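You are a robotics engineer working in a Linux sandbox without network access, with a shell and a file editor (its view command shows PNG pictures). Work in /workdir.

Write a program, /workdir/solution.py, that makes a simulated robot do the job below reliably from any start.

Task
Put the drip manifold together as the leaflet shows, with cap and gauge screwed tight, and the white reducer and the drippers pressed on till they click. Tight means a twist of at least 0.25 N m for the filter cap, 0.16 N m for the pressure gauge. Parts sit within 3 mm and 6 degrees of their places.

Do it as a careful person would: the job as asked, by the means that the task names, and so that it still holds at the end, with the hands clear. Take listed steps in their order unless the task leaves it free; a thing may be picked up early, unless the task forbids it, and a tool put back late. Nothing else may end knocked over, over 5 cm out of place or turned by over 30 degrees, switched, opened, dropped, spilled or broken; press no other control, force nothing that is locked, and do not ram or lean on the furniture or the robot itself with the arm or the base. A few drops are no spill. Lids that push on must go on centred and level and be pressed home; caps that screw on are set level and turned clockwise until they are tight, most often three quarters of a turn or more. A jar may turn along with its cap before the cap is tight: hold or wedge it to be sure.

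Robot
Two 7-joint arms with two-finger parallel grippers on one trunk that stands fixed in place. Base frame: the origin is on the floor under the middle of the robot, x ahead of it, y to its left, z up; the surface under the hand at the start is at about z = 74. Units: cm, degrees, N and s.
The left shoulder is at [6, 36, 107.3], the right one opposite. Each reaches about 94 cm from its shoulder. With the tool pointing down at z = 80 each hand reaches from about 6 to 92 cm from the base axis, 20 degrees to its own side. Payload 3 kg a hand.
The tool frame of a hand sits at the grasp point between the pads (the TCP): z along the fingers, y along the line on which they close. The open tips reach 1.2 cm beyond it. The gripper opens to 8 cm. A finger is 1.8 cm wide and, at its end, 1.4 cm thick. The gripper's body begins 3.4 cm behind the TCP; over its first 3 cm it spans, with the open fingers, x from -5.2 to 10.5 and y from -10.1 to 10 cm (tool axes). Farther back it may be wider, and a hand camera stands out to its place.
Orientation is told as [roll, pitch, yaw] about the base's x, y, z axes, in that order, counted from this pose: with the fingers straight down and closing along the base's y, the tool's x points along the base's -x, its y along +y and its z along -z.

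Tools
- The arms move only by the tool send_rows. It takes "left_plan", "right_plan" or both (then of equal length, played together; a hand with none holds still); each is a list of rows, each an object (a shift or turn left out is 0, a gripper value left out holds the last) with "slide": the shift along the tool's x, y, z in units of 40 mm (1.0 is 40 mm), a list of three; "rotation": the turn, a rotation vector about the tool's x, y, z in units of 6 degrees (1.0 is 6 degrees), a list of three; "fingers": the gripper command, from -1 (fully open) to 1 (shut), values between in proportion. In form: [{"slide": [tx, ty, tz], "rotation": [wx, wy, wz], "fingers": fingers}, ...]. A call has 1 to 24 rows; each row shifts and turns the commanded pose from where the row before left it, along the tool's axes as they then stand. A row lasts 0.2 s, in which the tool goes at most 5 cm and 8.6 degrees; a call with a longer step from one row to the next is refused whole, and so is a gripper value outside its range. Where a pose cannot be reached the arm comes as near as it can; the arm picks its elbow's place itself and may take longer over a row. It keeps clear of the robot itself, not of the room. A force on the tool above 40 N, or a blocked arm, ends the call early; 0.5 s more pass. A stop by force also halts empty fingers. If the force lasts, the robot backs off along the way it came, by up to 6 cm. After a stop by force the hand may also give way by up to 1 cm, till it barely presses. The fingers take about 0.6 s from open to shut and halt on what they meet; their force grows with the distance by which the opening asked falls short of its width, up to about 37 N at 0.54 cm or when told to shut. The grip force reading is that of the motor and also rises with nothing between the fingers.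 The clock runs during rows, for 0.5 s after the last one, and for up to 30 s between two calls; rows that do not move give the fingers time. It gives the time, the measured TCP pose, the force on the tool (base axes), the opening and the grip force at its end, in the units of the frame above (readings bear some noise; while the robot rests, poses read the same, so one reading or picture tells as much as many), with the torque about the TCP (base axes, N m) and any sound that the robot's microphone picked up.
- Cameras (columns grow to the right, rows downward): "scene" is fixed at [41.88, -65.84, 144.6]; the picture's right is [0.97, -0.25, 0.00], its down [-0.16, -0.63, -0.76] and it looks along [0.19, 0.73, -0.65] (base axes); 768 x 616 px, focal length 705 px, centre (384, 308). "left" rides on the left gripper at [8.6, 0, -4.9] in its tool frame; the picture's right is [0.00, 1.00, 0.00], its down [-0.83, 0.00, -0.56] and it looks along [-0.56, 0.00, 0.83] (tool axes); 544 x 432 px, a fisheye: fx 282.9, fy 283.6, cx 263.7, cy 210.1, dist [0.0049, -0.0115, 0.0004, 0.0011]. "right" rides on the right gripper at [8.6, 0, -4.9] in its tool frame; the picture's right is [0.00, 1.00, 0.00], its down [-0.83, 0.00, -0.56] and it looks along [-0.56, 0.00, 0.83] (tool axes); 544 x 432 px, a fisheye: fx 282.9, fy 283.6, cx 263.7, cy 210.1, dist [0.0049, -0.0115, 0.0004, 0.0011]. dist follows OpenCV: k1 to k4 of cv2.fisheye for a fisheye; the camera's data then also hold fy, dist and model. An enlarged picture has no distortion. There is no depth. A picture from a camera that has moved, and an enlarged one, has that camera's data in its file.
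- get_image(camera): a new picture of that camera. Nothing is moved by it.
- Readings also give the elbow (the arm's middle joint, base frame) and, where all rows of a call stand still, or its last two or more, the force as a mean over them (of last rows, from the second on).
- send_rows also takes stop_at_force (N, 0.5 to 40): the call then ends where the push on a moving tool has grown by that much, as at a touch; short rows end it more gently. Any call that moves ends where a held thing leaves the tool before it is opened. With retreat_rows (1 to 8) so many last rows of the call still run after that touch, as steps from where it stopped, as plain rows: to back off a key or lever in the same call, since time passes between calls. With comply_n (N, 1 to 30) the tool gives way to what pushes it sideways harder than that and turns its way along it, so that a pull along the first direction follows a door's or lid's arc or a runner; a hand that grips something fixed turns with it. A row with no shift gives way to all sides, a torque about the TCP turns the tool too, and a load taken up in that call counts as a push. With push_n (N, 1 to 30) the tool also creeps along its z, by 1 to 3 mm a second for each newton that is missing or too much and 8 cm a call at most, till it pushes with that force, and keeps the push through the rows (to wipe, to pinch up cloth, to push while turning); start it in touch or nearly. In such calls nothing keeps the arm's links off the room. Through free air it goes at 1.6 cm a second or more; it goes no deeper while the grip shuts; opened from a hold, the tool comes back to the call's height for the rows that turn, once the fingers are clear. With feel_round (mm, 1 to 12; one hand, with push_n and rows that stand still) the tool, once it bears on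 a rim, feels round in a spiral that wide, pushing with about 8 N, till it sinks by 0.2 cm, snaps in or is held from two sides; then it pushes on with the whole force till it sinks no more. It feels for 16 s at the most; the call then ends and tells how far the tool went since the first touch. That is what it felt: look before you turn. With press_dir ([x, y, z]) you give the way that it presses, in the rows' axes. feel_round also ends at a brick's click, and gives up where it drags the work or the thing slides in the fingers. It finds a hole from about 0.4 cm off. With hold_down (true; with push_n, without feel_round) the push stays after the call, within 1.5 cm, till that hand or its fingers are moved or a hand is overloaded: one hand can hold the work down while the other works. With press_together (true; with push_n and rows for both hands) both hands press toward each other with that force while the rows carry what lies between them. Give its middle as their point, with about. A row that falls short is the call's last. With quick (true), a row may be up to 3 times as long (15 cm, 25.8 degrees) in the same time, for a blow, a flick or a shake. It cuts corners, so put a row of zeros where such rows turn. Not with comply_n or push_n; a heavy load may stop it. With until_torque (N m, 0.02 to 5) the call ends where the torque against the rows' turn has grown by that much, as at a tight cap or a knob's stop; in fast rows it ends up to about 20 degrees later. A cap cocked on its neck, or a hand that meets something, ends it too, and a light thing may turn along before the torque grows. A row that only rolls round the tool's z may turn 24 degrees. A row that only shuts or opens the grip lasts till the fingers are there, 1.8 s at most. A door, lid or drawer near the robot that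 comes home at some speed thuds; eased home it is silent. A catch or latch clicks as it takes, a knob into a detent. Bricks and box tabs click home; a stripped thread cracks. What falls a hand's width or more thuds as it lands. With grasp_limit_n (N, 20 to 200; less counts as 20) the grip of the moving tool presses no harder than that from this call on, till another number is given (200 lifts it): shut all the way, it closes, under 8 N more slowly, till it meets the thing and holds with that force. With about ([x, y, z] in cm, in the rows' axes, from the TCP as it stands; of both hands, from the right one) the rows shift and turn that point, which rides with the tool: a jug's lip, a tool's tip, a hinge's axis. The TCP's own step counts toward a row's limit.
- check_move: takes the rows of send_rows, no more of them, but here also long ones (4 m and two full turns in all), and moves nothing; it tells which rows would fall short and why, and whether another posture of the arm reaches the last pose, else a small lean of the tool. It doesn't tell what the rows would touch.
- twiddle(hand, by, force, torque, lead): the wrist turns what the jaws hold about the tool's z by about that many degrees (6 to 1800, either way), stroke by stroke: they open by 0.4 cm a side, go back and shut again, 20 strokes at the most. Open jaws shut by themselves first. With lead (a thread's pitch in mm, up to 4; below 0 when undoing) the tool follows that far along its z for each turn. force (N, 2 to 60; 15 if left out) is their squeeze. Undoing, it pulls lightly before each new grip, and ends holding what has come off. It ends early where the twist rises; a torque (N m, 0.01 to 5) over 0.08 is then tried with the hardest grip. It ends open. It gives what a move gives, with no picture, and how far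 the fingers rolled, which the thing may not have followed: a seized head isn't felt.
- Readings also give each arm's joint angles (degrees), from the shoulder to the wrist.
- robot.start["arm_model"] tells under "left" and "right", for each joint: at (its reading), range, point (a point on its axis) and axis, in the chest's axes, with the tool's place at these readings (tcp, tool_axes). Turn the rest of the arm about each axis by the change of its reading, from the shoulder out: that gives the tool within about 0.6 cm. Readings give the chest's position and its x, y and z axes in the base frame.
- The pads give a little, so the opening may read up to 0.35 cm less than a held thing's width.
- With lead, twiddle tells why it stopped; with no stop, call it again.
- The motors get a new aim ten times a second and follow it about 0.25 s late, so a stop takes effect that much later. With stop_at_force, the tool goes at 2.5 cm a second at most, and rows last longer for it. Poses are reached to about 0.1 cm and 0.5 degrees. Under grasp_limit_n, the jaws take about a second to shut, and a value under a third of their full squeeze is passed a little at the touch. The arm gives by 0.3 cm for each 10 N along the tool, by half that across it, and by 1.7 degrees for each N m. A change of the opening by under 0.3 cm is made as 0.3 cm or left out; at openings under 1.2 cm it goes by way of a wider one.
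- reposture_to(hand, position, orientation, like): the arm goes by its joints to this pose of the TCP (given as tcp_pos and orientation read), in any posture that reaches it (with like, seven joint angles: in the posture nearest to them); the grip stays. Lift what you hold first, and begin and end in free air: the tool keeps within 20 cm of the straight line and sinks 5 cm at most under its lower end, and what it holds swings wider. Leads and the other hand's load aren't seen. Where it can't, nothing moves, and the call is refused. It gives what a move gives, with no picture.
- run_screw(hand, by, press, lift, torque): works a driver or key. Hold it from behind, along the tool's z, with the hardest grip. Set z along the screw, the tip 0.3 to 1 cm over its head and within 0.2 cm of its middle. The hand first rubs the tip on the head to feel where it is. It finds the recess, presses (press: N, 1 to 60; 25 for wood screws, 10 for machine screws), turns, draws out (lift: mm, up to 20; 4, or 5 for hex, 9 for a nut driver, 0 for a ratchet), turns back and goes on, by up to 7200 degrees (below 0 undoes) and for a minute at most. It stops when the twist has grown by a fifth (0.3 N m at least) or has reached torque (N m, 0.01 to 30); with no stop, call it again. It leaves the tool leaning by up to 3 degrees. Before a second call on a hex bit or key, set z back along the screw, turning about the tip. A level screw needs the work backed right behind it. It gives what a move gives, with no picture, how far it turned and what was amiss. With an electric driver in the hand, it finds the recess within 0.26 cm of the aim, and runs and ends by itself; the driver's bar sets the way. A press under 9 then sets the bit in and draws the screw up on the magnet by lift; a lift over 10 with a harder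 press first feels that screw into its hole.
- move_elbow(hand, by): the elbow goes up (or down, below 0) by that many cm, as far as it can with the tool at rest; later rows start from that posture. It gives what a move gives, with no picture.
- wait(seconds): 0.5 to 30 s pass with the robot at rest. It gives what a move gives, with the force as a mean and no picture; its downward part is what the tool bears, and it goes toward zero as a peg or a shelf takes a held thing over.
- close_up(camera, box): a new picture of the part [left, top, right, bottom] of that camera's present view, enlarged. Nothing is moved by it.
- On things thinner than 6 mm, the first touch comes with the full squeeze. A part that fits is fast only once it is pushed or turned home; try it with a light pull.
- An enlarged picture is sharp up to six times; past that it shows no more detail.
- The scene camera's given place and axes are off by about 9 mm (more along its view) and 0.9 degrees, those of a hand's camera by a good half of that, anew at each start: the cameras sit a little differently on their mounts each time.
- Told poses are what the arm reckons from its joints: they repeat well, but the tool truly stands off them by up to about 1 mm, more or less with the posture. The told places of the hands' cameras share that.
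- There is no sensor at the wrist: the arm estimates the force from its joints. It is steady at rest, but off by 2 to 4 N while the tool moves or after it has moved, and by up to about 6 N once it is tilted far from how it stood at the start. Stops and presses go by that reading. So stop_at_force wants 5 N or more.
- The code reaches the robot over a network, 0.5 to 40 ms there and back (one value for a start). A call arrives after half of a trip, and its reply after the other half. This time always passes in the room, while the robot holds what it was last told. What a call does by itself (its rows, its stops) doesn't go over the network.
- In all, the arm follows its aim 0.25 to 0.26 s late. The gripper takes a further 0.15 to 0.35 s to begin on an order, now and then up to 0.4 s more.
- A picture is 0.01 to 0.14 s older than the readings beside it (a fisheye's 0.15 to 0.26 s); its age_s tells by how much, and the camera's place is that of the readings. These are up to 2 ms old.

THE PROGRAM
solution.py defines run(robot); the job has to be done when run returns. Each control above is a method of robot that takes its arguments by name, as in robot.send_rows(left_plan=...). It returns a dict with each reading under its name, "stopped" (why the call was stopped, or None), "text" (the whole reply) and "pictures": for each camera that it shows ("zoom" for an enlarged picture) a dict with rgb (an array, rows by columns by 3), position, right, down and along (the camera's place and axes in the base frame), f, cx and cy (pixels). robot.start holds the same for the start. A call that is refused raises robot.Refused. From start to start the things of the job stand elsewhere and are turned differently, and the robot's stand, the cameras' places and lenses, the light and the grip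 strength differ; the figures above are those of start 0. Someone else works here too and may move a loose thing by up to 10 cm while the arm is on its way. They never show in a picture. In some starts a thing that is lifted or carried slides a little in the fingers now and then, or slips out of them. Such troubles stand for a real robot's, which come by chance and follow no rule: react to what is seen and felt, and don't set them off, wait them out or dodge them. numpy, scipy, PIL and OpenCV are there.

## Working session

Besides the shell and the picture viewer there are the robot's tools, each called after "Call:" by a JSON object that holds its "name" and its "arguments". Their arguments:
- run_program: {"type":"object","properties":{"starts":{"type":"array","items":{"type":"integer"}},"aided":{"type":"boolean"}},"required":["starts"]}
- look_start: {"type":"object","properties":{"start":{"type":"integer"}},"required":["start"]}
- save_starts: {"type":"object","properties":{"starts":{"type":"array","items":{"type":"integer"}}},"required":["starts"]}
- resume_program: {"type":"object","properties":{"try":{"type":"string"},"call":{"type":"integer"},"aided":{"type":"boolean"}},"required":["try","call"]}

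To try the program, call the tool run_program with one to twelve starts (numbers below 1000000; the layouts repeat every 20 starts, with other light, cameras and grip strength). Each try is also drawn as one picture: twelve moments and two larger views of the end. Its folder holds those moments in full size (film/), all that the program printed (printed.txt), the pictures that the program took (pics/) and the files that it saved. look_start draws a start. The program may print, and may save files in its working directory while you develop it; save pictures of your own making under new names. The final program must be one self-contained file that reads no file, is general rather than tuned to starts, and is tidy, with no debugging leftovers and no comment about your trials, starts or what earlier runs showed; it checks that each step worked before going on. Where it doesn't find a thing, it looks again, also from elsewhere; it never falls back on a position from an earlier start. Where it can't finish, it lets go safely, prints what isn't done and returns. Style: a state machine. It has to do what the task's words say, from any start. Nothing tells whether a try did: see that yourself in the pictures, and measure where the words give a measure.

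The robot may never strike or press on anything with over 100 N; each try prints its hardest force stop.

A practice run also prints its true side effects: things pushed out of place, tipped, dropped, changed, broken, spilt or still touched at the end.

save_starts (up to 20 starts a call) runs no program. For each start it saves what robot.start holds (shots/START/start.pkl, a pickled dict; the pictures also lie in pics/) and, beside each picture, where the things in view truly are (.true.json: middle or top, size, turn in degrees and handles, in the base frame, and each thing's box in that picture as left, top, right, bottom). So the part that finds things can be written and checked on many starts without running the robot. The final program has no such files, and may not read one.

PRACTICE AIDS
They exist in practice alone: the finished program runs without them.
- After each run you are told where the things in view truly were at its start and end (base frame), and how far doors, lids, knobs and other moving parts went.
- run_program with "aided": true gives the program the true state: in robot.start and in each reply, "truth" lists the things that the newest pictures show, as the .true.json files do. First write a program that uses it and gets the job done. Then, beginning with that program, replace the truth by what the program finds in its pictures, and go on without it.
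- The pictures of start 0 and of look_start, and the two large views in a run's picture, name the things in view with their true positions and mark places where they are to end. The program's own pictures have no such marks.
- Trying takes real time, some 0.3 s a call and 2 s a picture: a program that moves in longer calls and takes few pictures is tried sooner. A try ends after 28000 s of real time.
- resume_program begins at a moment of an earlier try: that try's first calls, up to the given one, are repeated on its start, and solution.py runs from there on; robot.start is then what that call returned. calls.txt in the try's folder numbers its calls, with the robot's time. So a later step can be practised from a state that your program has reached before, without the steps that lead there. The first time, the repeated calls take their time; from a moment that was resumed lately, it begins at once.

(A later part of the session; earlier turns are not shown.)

```bash
cd /workdir && ls && wc -l src/*.py
```

```text
build.py
dev.py
exp
mk.py
mont.py
pics
runs
shots
show.py
solution.py
src
src_old
start0
t1.py
t10.py
t11.py
t12.py
t13.py
t14.py
t2.py
t3.py
t4.py
t5.py
t5b.py
t6.py
t7.py
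t8.py
t9.py
v
  150 src/10_geom.py
  192 src/20_view.py
  262 src/30_rig.py
   89 src/40_manifold.py
  290 src/50_things.py
  335 src/60_plan.py
  489 src/70_job.py
 1807 total
```

```bash
cd /workdir && cat src/10_geom.py src/20_view.py src/30_rig.py
```

```text
"""Puts the drip manifold together as its leaflet shows.

Each part is found by fitting its outline to the hand cameras' pictures. A part that stands is carried
straight to its place; one that lies is picked up crosswise and passed to the other hand, which takes it
along its axis. Job, at the end of the file, is the state machine. Units: cm, degrees, N.
"""
import copy
import enum
import functools
import itertools
import math
from collections import Counter, namedtuple

import cv2
import numpy as np
from scipy.optimize import least_squares
from scipy.spatial.transform import Rotation

# ---------------------------------------------------------------- frames and solids

EX, EY, EZ = np.eye(3)
FINGERS_DOWN = np.diag([-1.0, 1.0, -1.0])


def unit(v):
    return np.asarray(v, float) / np.linalg.norm(v)


def spin(vector):
    """The rotation for a rotation vector in degrees."""
    return cv2.Rodrigues(np.radians(np.asarray(vector, float)))[0]


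def turn(axis, degrees):
    return spin(unit(axis) * degrees)


def heading(v):
    return math.degrees(math.atan2(v[1], v[0]))


def angle_between(a, b):
    return math.degrees(math.atan2(np.linalg.norm(np.cross(a, b)), np.dot(a, b)))


def swing(a, b):
    """The shortest rotation that takes direction a to direction b."""
    axis = np.cross(a, b)
    if np.linalg.norm(axis) < 1e-9:
        return np.eye(3) if np.dot(a, b) > 0 else turn(np.cross(a, [0.3, 0.5, 0.8]), 180)
    return turn(axis, angle_between(a, b))


def aim(yaw=0.0, tilt=0.0, lean=0.0):
    """Tool axes, counted from fingers down; a positive tilt raises the hand's camera."""
    return turn(EZ, yaw) @ FINGERS_DOWN @ turn(EY, tilt) @ turn(EX, lean)


class Frame:
    """A place p and axes R (as columns)."""

    def __init__(self, p=(0, 0, 0), R=None):
        self.p = np.array(p, float)
        self.R = np.eye(3) if R is None else np.array(R, float)

    def __call__(self, points):
        return np.asarray(points, float) @ self.R.T + self.p

    def __matmul__(self, other):
        return Frame(self(other.p), self.R @ other.R)

    def local(self, points):
        return (np.asarray(points, float) - self.p) @ self.R

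    def inverse(self):
        return Frame(-self.p @ self.R, self.R.T)

    def moved(self, shift):
        return Frame(self.p + shift, self.R)

    def slid(self, shift):
        return Frame(self(shift), self.R)

    @property
    def axis(self):
        return self.R[:, 2]


def flat_frame(x, y, z, yaw):
    return Frame((x, y, z), turn(EZ, yaw))


def ring_points(radius, z, at=(0, 0), count=48):
    a = np.arange(count) * 2 * math.pi / count
    return np.c_[at[0] + radius * np.cos(a), at[1] + radius * np.sin(a), np.full(count, float(z))]


def lathe(profile, at=(0, 0)):
    """Points of a convex round solid, from (radius, z) pairs."""
    return np.vstack([ring_points(r, z, at) for r, z in profile])


def corners(low, high):
    return np.array([[x, y, z] for x in (low[0], high[0]) for y in (low[1], high[1])
                     for z in (low[2], high[2])], float)


class Box:
    def __init__(self, frame, low, high):
        low, high = np.array(low, float), np.array(high, float)
        self.frame, self.half = frame.slid((low + high) / 2), abs(high - low) / 2
        self.top = self.frame.p[2] + abs(self.frame.R[2]) @ self.half

    def distance(self, points):
        d = abs(self.frame.local(points)) - self.half
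        return np.linalg.norm(np.maximum(d, 0), axis=-1) + np.minimum(d.max(-1), 0)

    def hides(self, eye, points):
        """Which of the points lie behind the box as seen from the eye."""
        start = self.frame.local(eye)
        way = self.frame.local(points) - start
        way[abs(way) < 1e-9] = 1e-9
        a, b = (-self.half - start) / way, (self.half - start) / way
        enter, leave = np.minimum(a, b).max(-1), np.maximum(a, b).min(-1)
        return (enter < leave) & (enter > 0) & (enter < 1)


class Cylinder(Box):
    def __init__(self, frame, radius, bottom, top):
        super().__init__(frame, (-radius, -radius, bottom), (radius, radius, top))

    def distance(self, points):
        q = self.frame.local(points)
        r, z = np.hypot(q[..., 0], q[..., 1]) - self.half[0], abs(q[..., 2]) - self.half[2]
        return np.hypot(np.maximum(r, 0), np.maximum(z, 0)) + np.minimum(np.maximum(r, z), 0)


def room(points, solids):
    """How far the points stay from the solids."""
    return min((float(solid.distance(points).min()) for solid in solids), default=99.0)


def in_sight(eye, points, solids):
    """Which of the points no solid hides from the eye."""
    seen = np.ones(len(points), bool)
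    for solid in solids:
        seen &= ~solid.hides(eye, points)
    return seen


# ---------------------------------------------------------------- pictures and model fitting

class View:
    """A picture, its camera, and the solids that may hide things in it."""

    def __init__(self, picture, hand=None, screens=()):
        if hand:
            self.hand, self.tool, self.camera = hand, hand.pose, hand.pose @ hand.mount
        else:
            self.hand, self.tool = None, None
            self.camera = Frame(picture["position"], np.c_[picture["right"], picture["down"], picture["along"]])
        self.rgb = picture["rgb"] * np.array(hand.gain if hand else (1, 1, 1), np.float32)
        self.f = np.array([picture["f"], picture.get("fy", picture["f"])])
        self.middle = np.array([picture["cx"], picture["cy"]]) - 0.5
        self.lens = picture["dist"] if picture.get("model") == "fisheye" else None
        self.size = np.array(picture["rgb"].shape[1::-1])
        self.screens = list(screens)
        self.maps = {}

    def screened(self, screens):
        """The same picture with other screens, and with the camera's seat as it is known by now."""
        twin = copy.copy(self)
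        twin.screens = list(screens)
        if self.hand:
            twin.camera = self.tool @ self.hand.mount
        return twin

    def bend(self, a):
        k, s = self.lens, a * a
        return a * (1 + s * (k[0] + s * (k[1] + s * (k[2] + s * k[3]))))

    def pixels(self, q):
        """Pixels of points given in the camera's axes."""
        if self.lens is None:
            return q[..., :2] / np.maximum(q[..., 2:], 1e-3) * self.f + self.middle
        r = np.linalg.norm(q[..., :2], axis=-1, keepdims=True) + 1e-12
        return q[..., :2] / r * self.bend(np.arctan2(r, q[..., 2:])) * self.f + self.middle

    def project(self, points):
        return self.pixels(self.camera.local(points))

    def rays(self, pixels):
        q = (np.asarray(pixels, float) - self.middle) / self.f
        if self.lens is None:
            return np.concatenate([q, np.ones_like(q[..., :1])], -1) @ self.camera.R.T
        r = np.linalg.norm(q, axis=-1, keepdims=True) + 1e-12
        a = r
        for _ in range(3):
            a = a + r - self.bend(a)
        return np.concatenate([q / r * np.sin(a), np.cos(a)], -1) @ self.camera.R.T

    def on_level(self, pixels, z):
        rays = self.rays(pixels)
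        return self.camera.p + rays * (z - self.camera.p[2]) / np.minimum(rays[..., 2:], -1e-3)

    def shows(self, points, margin=3):
        points = np.atleast_2d(points)
        q = self.camera.local(points)
        uv = self.pixels(q)
        seen = (uv > margin).all(-1) & (uv < self.size - 1 - margin).all(-1)
        seen &= q[..., 2] > 0.55 * np.linalg.norm(q, axis=-1)
        return seen & in_sight(self.camera.p, points, self.screens)

    def map(self, colour):
        """How much each pixel has of a colour; over 1 where it clearly has it."""
        if colour not in self.maps:
            r, g, b = cv2.split(cv2.GaussianBlur(self.rgb, (0, 0), 0.7))
            self.maps[colour] = COLOURS[colour](r, g, b, (r + g + b) / 3 + 25).astype(np.float32)
        return self.maps[colour]

    def sample(self, colour, pixels):
        uv = np.asarray(pixels, np.float32).reshape(-1, pixels.shape[-2], 2)
        values = cv2.remap(self.map(colour), uv, None, cv2.INTER_LINEAR, borderMode=cv2.BORDER_REPLICATE)
        return values.reshape(pixels.shape[:-1] + values.shape[2:])


COLOURS = {
    "red": lambda r, g, b, s: (r - 1.5 * g + 0.5 * b) / s / 0.42,
    "green": lambda r, g, b, s: (g - np.maximum(r, b)) / s / 0.24,
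    "yellow": lambda r, g, b, s: (np.minimum(r, 1.25 * g) - b - np.maximum(r - 1.6 * g, 0)) / s / 0.62,
    "blue": lambda r, g, b, s: (b - 0.5 * r - 0.5 * g) / s / 0.27,
    "white": lambda r, g, b, s: (np.minimum(r, b) - 100) / 55,
    "light": lambda r, g, b, s: (s - 75) / 40,
    "dark": lambda r, g, b, s: (110 - s) / 22,
    "warm": lambda r, g, b, s: (r - 0.5 * g - 0.5 * b) / s / 0.1,
    "any": lambda r, g, b, s: 1.5 * np.log(cv2.merge([r, g, b]) + 25),
}

Piece = namedtuple("Piece", "points colour")
Fit = namedtuple("Fit", "x support count error")


class Shape:
    """Convex pieces; their joint outline is what a picture shows. A piece of no colour only hides."""

    def __init__(self, pieces):
        self.pieces = pieces
        self.points = np.vstack([piece.points for piece in pieces])
        self.starts = np.cumsum([0] + [len(piece.points) for piece in pieces])

    def hulls(self, uv):
        return [a + cv2.convexHull(uv[a:b].astype(np.float32), returnPoints=False)[:, 0]
                for a, b in zip(self.starts, self.starts[1:])]

    def outline(self, uv, spacing):
        """For each piece: its colour, samples of its free outline as blends of two points, their normals."""
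        hulls = self.hulls(uv)
        sides = [uv[np.roll(h, -1)] - uv[h] for h in hulls]
        lengths = [np.linalg.norm(s, axis=1) + 1e-9 for s in sides]
        normals = [np.c_[s[:, 1], -s[:, 0]] / n[:, None] for s, n in zip(sides, lengths)]
        for i, (piece, hull) in enumerate(zip(self.pieces, hulls)):
            if piece.colour is None or len(hull) < 3:
                continue
            run = np.r_[0, np.cumsum(lengths[i])]
            at = np.linspace(0, run[-1], int(np.clip(run[-1] / spacing, 12, 90)), endpoint=False)
            side = np.searchsorted(run, at, side="right") - 1
            a, b, t = hull[side], np.roll(hull, -1)[side], ((at - run[side]) / lengths[i][side])[:, None]
            spot = uv[a] * (1 - t) + uv[b] * t + 1.5 * normals[i][side]
            free = np.ones(len(at), bool)
            for j, other in enumerate(hulls):
                if j != i and len(other) > 2:
                    free &= (spot @ normals[j].T - (uv[other] * normals[j]).sum(1)).max(1) > 0.5
            yield piece.colour, a[free], b[free], t[free], normals[i][side][free]


def find_edges(view, colour, spots, normals, reach):
    """Along each normal: how far off the colour ends, and how sharply."""
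    steps = np.arange(-reach - 2, reach + 2.1, 0.5)
    lines = spots[:, None] + steps[None, :, None] * normals[:, None]
    across = normals[:, None, ::-1] * [1, -1]
    values = sum(view.sample(colour, lines + k * across) for k in (-1.0, 0.0, 1.0)) / 3
    drop, steps = values[:, :-6] - values[:, 6:], steps[3:-3]
    if colour == "any":
        drop = np.minimum(np.linalg.norm(drop, axis=-1), 0.5 + 0.2 * np.linalg.norm(drop, axis=-1))
    best = np.clip(np.argmax(drop * (1 - 0.5 * (steps / steps[-1]) ** 2), axis=1), 1, len(steps) - 2)
    before, peak, after = (drop[np.arange(len(best)), best + k] for k in (-1, 0, 1))
    bias = np.clip((after - before) / np.maximum(4 * peak - 2 * before - 2 * after, 1e-6), -1, 1)
    return steps[best] + 0.5 * bias, peak


def fit(shape, place, x, spread, views, reaches):
    """Move the shape's outline onto the edges in the views.

    place(x, view) gives the shape's points in the camera's axes; spread tells how far each of x may be
    off; reaches tells, round by round, how far (cm) edges are looked for.
    """
    x = first = np.array(x, float)
    spread = np.array(spread, float)
    support, count, error = 0.0, 0, 9.0
    for reach in reaches:
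        marks, count = [], 0
        for view in views:
            q = place(x, view)
            scale = view.f[0] / np.linalg.norm(q.mean(0))
            uv, found = view.pixels(q), []
            for colour, a, b, t, normals in shape.outline(uv, max(3.0, 0.1 * scale)):
                spots = q[a] * (1 - t) + q[b] * t
                seen = view.shows(view.camera(spots)) if len(a) else np.zeros(0, bool)
                if seen.any():
                    a, b, t, normals, spots = a[seen], b[seen], t[seen], normals[seen], view.pixels(spots[seen])
                    off, sharp = find_edges(view, colour, spots, normals, max(2.5, round(reach * scale)))
                    weight = np.clip((sharp - 0.1) / 0.25, 0, 1)
                    found.append((a, b, t, normals, (spots * normals).sum(1) + off, weight))
                    count += len(a)
            if found:
                marks.append((view, max(0.7, reach * scale / 6), *map(np.concatenate, zip(*found))))
        if count < 8:
            return Fit(x, 0.0, count, 9.0)

        def misses(x):
            out = []
            for view, _, a, b, t, normals, edge, _ in marks:
                q = place(x, view)
                out.append((view.pixels(q[a] * (1 - t) + q[b] * t) * normals).sum(1) - edge)
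            return np.concatenate(out)

        weights = np.concatenate([m[-1] for m in marks])
        slack = np.concatenate([np.full(len(m[-1]), m[1]) for m in marks])
        here = misses(x)
        slope = np.stack([(misses(x + d) - here) / 1e-3 for d in 1e-3 * np.eye(len(x))], 1)
        step = np.zeros(len(x))
        for soft in (3, 2, 1, 1, 1, 1):
            w = weights / (1 + ((here + slope @ step) / (soft * slack)) ** 2) / slack ** 2 / 4
            normal = slope.T @ (slope * w[:, None]) + np.diag(spread ** -2.0)
            step = -np.linalg.solve(normal, slope.T @ (w * here) + (x - first) / spread ** 2)
        x = x + step
        left = abs(here + slope @ step)
        good = (weights > 0.3) & (left < 2.2 * slack)
        support, error = good.mean(), float(np.sqrt(np.mean(left[good] ** 2))) if good.any() else 9.0
    return Fit(x, support, count, error)


# ---------------------------------------------------------------- the robot

TABLE = 74.0
TABLE_COLOUR = np.array([108.0, 123.0, 114.0])
FINGERTIP = 1.2
ARM_SPAN = 71.9
CAMERA = Frame((8.6, 0, -4.86), turn(EY, -34.2) @ turn(EZ, 90))
HAND_BODY = [((-2.2, -10.3, -6.5), (2.2, 10.3, -3.4)), ((-3.1, -10.3, -11.3), (3.1, 10.3, -6.5)),
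             ((-5.3, -1.8, -8.4), (-2.2, 1.8, -4.3)), ((7.4, -1.4, -8.8), (11.2, 1.4, -5.1)),
             ((3.1, -0.7, -10.5), (7.4, 0.7, -7.0)), ((-4.8, -9.5, -16.0), (4.8, 9.5, -11.3)),
             ((-5.5, -5.5, -26.0), (5.5, 5.5, -16.0))]
FINGER = [((-0.6, 0.0, 0.9), (0.6, 1.45, FINGERTIP)), ((-0.9, 0.0, -0.65), (0.9, 1.45, 0.9)),
          ((-1.0, 0.7, -1.7), (1.0, 2.1, -0.65)), ((-1.05, 1.2, -3.4), (1.05, 2.65, -1.7))]


def finger_spans(width):
    return [((low[0], side * (width / 2 + low[1]), low[2]), (high[0], side * (width / 2 + high[1]), high[2]))
            for side in (1, -1) for low, high in FINGER]


def skin(spans, pitch):
    """Points all over the faces of boxes."""
    points = []
    for low, high in spans:
        ticks = [np.linspace(a, b, math.ceil(abs(b - a) / pitch) + 1) for a, b in zip(low, high)]
        grid = np.stack(np.meshgrid(*ticks, indexing="ij"), -1).reshape(-1, 3)
        points.append(grid[(np.isclose(grid, low) | np.isclose(grid, high)).any(1)])
    return np.vstack(points)


BODY_SKIN = np.vstack([skin(HAND_BODY[:1] + HAND_BODY[2:4], 0.9), skin(HAND_BODY[1:2] + HAND_BODY[4:], 2.0)])


@functools.lru_cache(maxsize=None)
def finger_skin(width):
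    return skin(finger_spans(width), 0.45)


def hand_solids(pose, width, pad=0.0):
    return [Box(pose, np.minimum(a, b) - pad, np.maximum(a, b) + pad) for a, b in finger_spans(width) + HAND_BODY]


def hand_room(pose, width, solids, load=()):
    """How far a hand, and the points of its load, stay from the solids; its body wants 0.3 cm more."""
    fingers, body = pose(finger_skin(round(width, 1))), pose(BODY_SKIN)
    if fingers[:, 2].min() < TABLE + 0.04:
        return -1.0
    low = body[:, 2].min()
    near = [solid for solid in solids if solid.distance(pose.p) < 11]
    high = [solid for solid in solids if solid.top > low - 2.5 and solid.distance(pose.slid((0, 0, -8)).p) < 22]
    return min(room(fingers, near), room(body, high) - 0.3, low - TABLE - 0.3,
               room(pose(load), near) if len(load) else 99.0)


def gap_between(a, b):
    return np.linalg.norm(a.p - b.p), math.degrees(Rotation.from_matrix(a.R.T @ b.R).magnitude())


def blend(a, b, t):
    return Frame(a.p + t * (b.p - a.p), a.R @ spin(t * Rotation.from_matrix(a.R.T @ b.R).as_rotvec(degrees=True)))


def facing(target, yaw, tilt, distance):
    """The tool pose whose camera looks at the target."""
    axes = aim(yaw, tilt)
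    return Frame(target - axes @ CAMERA((0, 0, distance)), axes)


class Trouble(Exception):
    """A step did not go as planned."""


class Hand:
    """One arm: where it is (pose), where it was told to be (order), and what it holds (load, at held)."""

    def __init__(self, name, side):
        self.name, self.side, self.other = name, side, None
        self.shoulder = np.array([6.0, 36.0 * side, 107.3])
        self.park = Frame((50, 44 * side, 105), aim())
        self.mount, self.gain, self.manifold = CAMERA, np.ones(3), None
        self.pose = self.order = Frame()
        self.width, self.force, self.moment, self.joints = 8.0, np.zeros(3), np.zeros(3), np.zeros(7)
        self.load, self.held, self.mishaps = None, None, []

    def bearing(self, point):
        return heading(point - self.shoulder)

    def twist(self, pose):
        """The tool's turn about its own z, counted from the middle of what the wrist allows."""
        yaw = heading(-(swing(pose.axis, -EZ) @ pose.R)[:, 0])
        return (yaw - self.bearing(pose.p) + 45 * self.side + 180) % 360 - 180

    def slack(self, pose):
        """By how many cm the arm could stretch farther at this pose."""
        way = pose((0, 0, -20.7)) - self.shoulder
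        along = way @ pose.axis
        return ARM_SPAN - math.hypot(along, math.sqrt(max(way @ way - along ** 2, 0)) - 8.8)

    def overreach(self, pose, slack=0.8):
        """How far the pose lies outside of what the arm can do, on its own side of the other arm."""
        spare = self.slack(pose)
        return max(0, slack - spare, spare - 47, (abs(self.twist(pose)) - 146) / 10, -24 - self.side * pose.p[1])

    def reaches(self, pose, slack=0.8):
        return not self.overreach(pose, slack)

    def strain(self, pose):
        """A cost for poses near the arm's limits, and near those at which something went wrong."""
        gaps = [gap_between(pose, other) for other in self.mishaps if np.linalg.norm(pose.p - other.p) < 5]
        return (0.7 * max(0, 4 - self.slack(pose)) + 0.1 * max(0, abs(self.twist(pose)) - 115)
                + sum(8 * max(0, 1 - shift / 5) * max(0, 1 - degrees / 40) for shift, degrees in gaps))

    def solids(self, pad=0.0):
        return hand_solids(self.pose, self.width, pad)

    def load_skin(self):
        return self.held(self.load.kind.skin) if self.load else ()

    def path(self, start, goal, step=4.0, sweep=7.5):
        """Poses from start to goal, easing in and out; the wrist turns the way that it is free to."""
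        leans = [Rotation.from_matrix(swing(-EZ, f.axis)).as_rotvec(degrees=True) for f in (start, goal)]
        yaws = [self.twist(f) + self.bearing(f.p) - 45 * self.side for f in (start, goal)]
        degrees = math.hypot(np.linalg.norm(leans[1] - leans[0]), yaws[1] - yaws[0])
        count = max(np.linalg.norm(goal.p - start.p) / step, degrees / sweep)
        speeds = np.ones(max(1, math.ceil(count)))
        if count > 1.5:
            speeds = np.r_[0.3, 0.7, speeds[1:], 0.6, 0.2]
        return [Frame(start.p + t * (goal.p - start.p),
                      spin(leans[0] + t * (leans[1] - leans[0])) @ aim(yaws[0] + t * (yaws[1] - yaws[0])))
                for t in np.cumsum(speeds) / speeds.sum()]

    def through(self, goals, step=4.0, sweep=7.5):
        poses = [self.order]
        for goal in goals:
            poses += self.path(poses[-1], goal, step, sweep)
        return poses[1:]


class Rig:
    """The two arms and their cameras."""

    def __init__(self, robot):
        self.robot = robot
        self.left, self.right = Hand("left", 1), Hand("right", -1)
        self.hands = (self.left, self.right)
        self.left.other, self.right.other = self.right, self.left
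        self.sounds = ""
        self.read(robot.start)
        for hand in self.hands:
            hand.order = hand.pose

    def read(self, reply):
        for hand in self.hands:
            axes = Rotation.from_euler("xyz", reply[hand.name + "_orientation"], degrees=True).as_matrix()
            hand.pose = Frame(reply[hand.name + "_tcp_pos"], axes @ FINGERS_DOWN)
            hand.width = reply[hand.name + "_grip_width"]
            hand.force = np.array(reply[hand.name + "_force"])
            hand.moment = np.array(reply[hand.name + "_moment"])
            hand.joints = np.array(reply[hand.name + "_joint angles"])
        self.sounds += str(reply.get("heard") or "")
        return reply.get("stopped")

    def send(self, paths, free=True, **options):
        """Lead one hand or both through poses; gives why they were stopped, or None.

        In free air the readings correct what is known of the order; in touch the arm gives, and they don't.
        """
        length, stopped = max(map(len, paths.values())), None
        for first in range(0, length, 24):
            plans = {}
            for hand, poses in paths.items():
                rows = plans[hand.name + "_plan"] = []
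                for i in range(first, min(first + 24, length)):
                    step, hand.order = hand.order.inverse() @ poses[min(i, len(poses) - 1)], poses[min(i, len(poses) - 1)]
                    rotation = Rotation.from_matrix(step.R).as_rotvec(degrees=True)
                    rows.append({"slide": np.round(step.p / 4, 5).tolist(), "rotation": np.round(rotation / 6, 5).tolist()})
            stopped = self.read(self.robot.send_rows(**plans, **options))
            if stopped or free and any(gap_between(hand.order, hand.pose)[0] > 1.0 for hand in paths):
                break
        for hand in paths:
            shift, degrees = gap_between(hand.order, hand.pose)
            if stopped or free:
                hand.order = blend(hand.order, hand.pose, 1.0 if stopped or shift > 0.15 or degrees > 0.8 else 0.5)
        return stopped

    def move(self, hand, *goals, step=4.0, sweep=7.5):
        """Go through free air, and make sure that the hand got there with its load."""
        for _ in range(2):
            stopped = self.send({hand: hand.through(goals, step, sweep) + [goals[-1]] * 2})
            shift, degrees = gap_between(hand.pose, goals[-1])
            log('move', hand, stopped or '', 'OFF %.2f %.1f' % (shift, degrees) if shift > 0.15 or degrees > 0.8 else '')  #DEV
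            self.check_load(hand)
            if shift < 0.3 and degrees < 2:
                return
            if shift > 2 or degrees > 10:
                break
            goals = goals[-1:]
        hand.mishaps.append(goals[-1])
        raise Trouble(stopped or "the %s arm fell short" % hand.name)

    def feel(self, hand, goal, force=6, step=0.45):
        """Go to the goal, or to a touch that a second try confirms; gives how far the hand stayed short."""
        short = math.inf
        for _ in range(4):
            before = short
            stopped = self.send({hand: hand.through([goal], step) + [goal]}, free=False, stop_at_force=force)
            short = gap_between(hand.pose, goal)[0]
            log('feel', hand, 'short %.2f' % short, (stopped or '')[:70])  #DEV
            self.check_load(hand)
            if not stopped or short < 0.12 or before - short < 0.08:
                break
        return short

    def check_load(self, hand):
        if hand.load and hand.width < 0.25:
            raise Trouble("the %s slipped out of the fingers" % hand.load.kind.name)

    def grip(self, hand, width, **options):
        row = {"fingers": float(np.clip(1 - width / 4, -1, 1))}
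        self.read(self.robot.send_rows(**{hand.name + "_plan": [row]}, **options))
        log('grip %.1f' % width, hand)  #DEV

    def shut(self, hand, force=20):
        self.grip(hand, 0, grasp_limit_n=force)

    def release(self, hand, width):
        """Take the strain off the arm, and open."""
        self.send({hand: [hand.pose]}, free=False)
        hand.load = None
        self.grip(hand, width)
        hand.order = hand.pose

    def untwist(self, hand):
        """Bring the shoulder's joints, which can wind up against each other, back to the middle."""
        if max(abs(hand.joints[[0, 2, 4]])) > 75:
            try:
                self.read(self.robot.reposture_to(hand=hand.name, position=hand.park.p.tolist(), orientation=[0, 0, 0],
                                                  like=[0, -15, 0, 140, 0, 56, 0]))
                log('untwist', hand)  #DEV
            except self.robot.Refused as refusal:
                print("the arm stays as it is:", refusal)
            hand.order = hand.pose

    def wait(self, seconds):
        self.read(self.robot.wait(seconds=seconds))

    def view(self, hand, picture, screens=()):
        own = hand.solids(0.08)[:2 * len(FINGER)]
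        return View(picture, hand, [*own, *hand.other.solids(0.1), *screens])

    def look(self, hand, screens=()):
        return self.view(hand, self.robot.get_image(camera=hand.name)["pictures"][hand.name], screens)

    def zoom(self, hand, points, screens=()):
        """An enlarged picture that holds the points."""
        lens = View(self.robot.start["pictures"][hand.name], hand)
        uv = lens.project(points)
        low, high = np.clip(uv.min(0) - 4, 0, lens.size - 30), np.clip(uv.max(0) + 4, 30, lens.size)
        reply = self.robot.close_up(camera=hand.name, box=[*map(float, low), *map(float, high)])
        return self.view(hand, reply["pictures"]["zoom"], screens)
```

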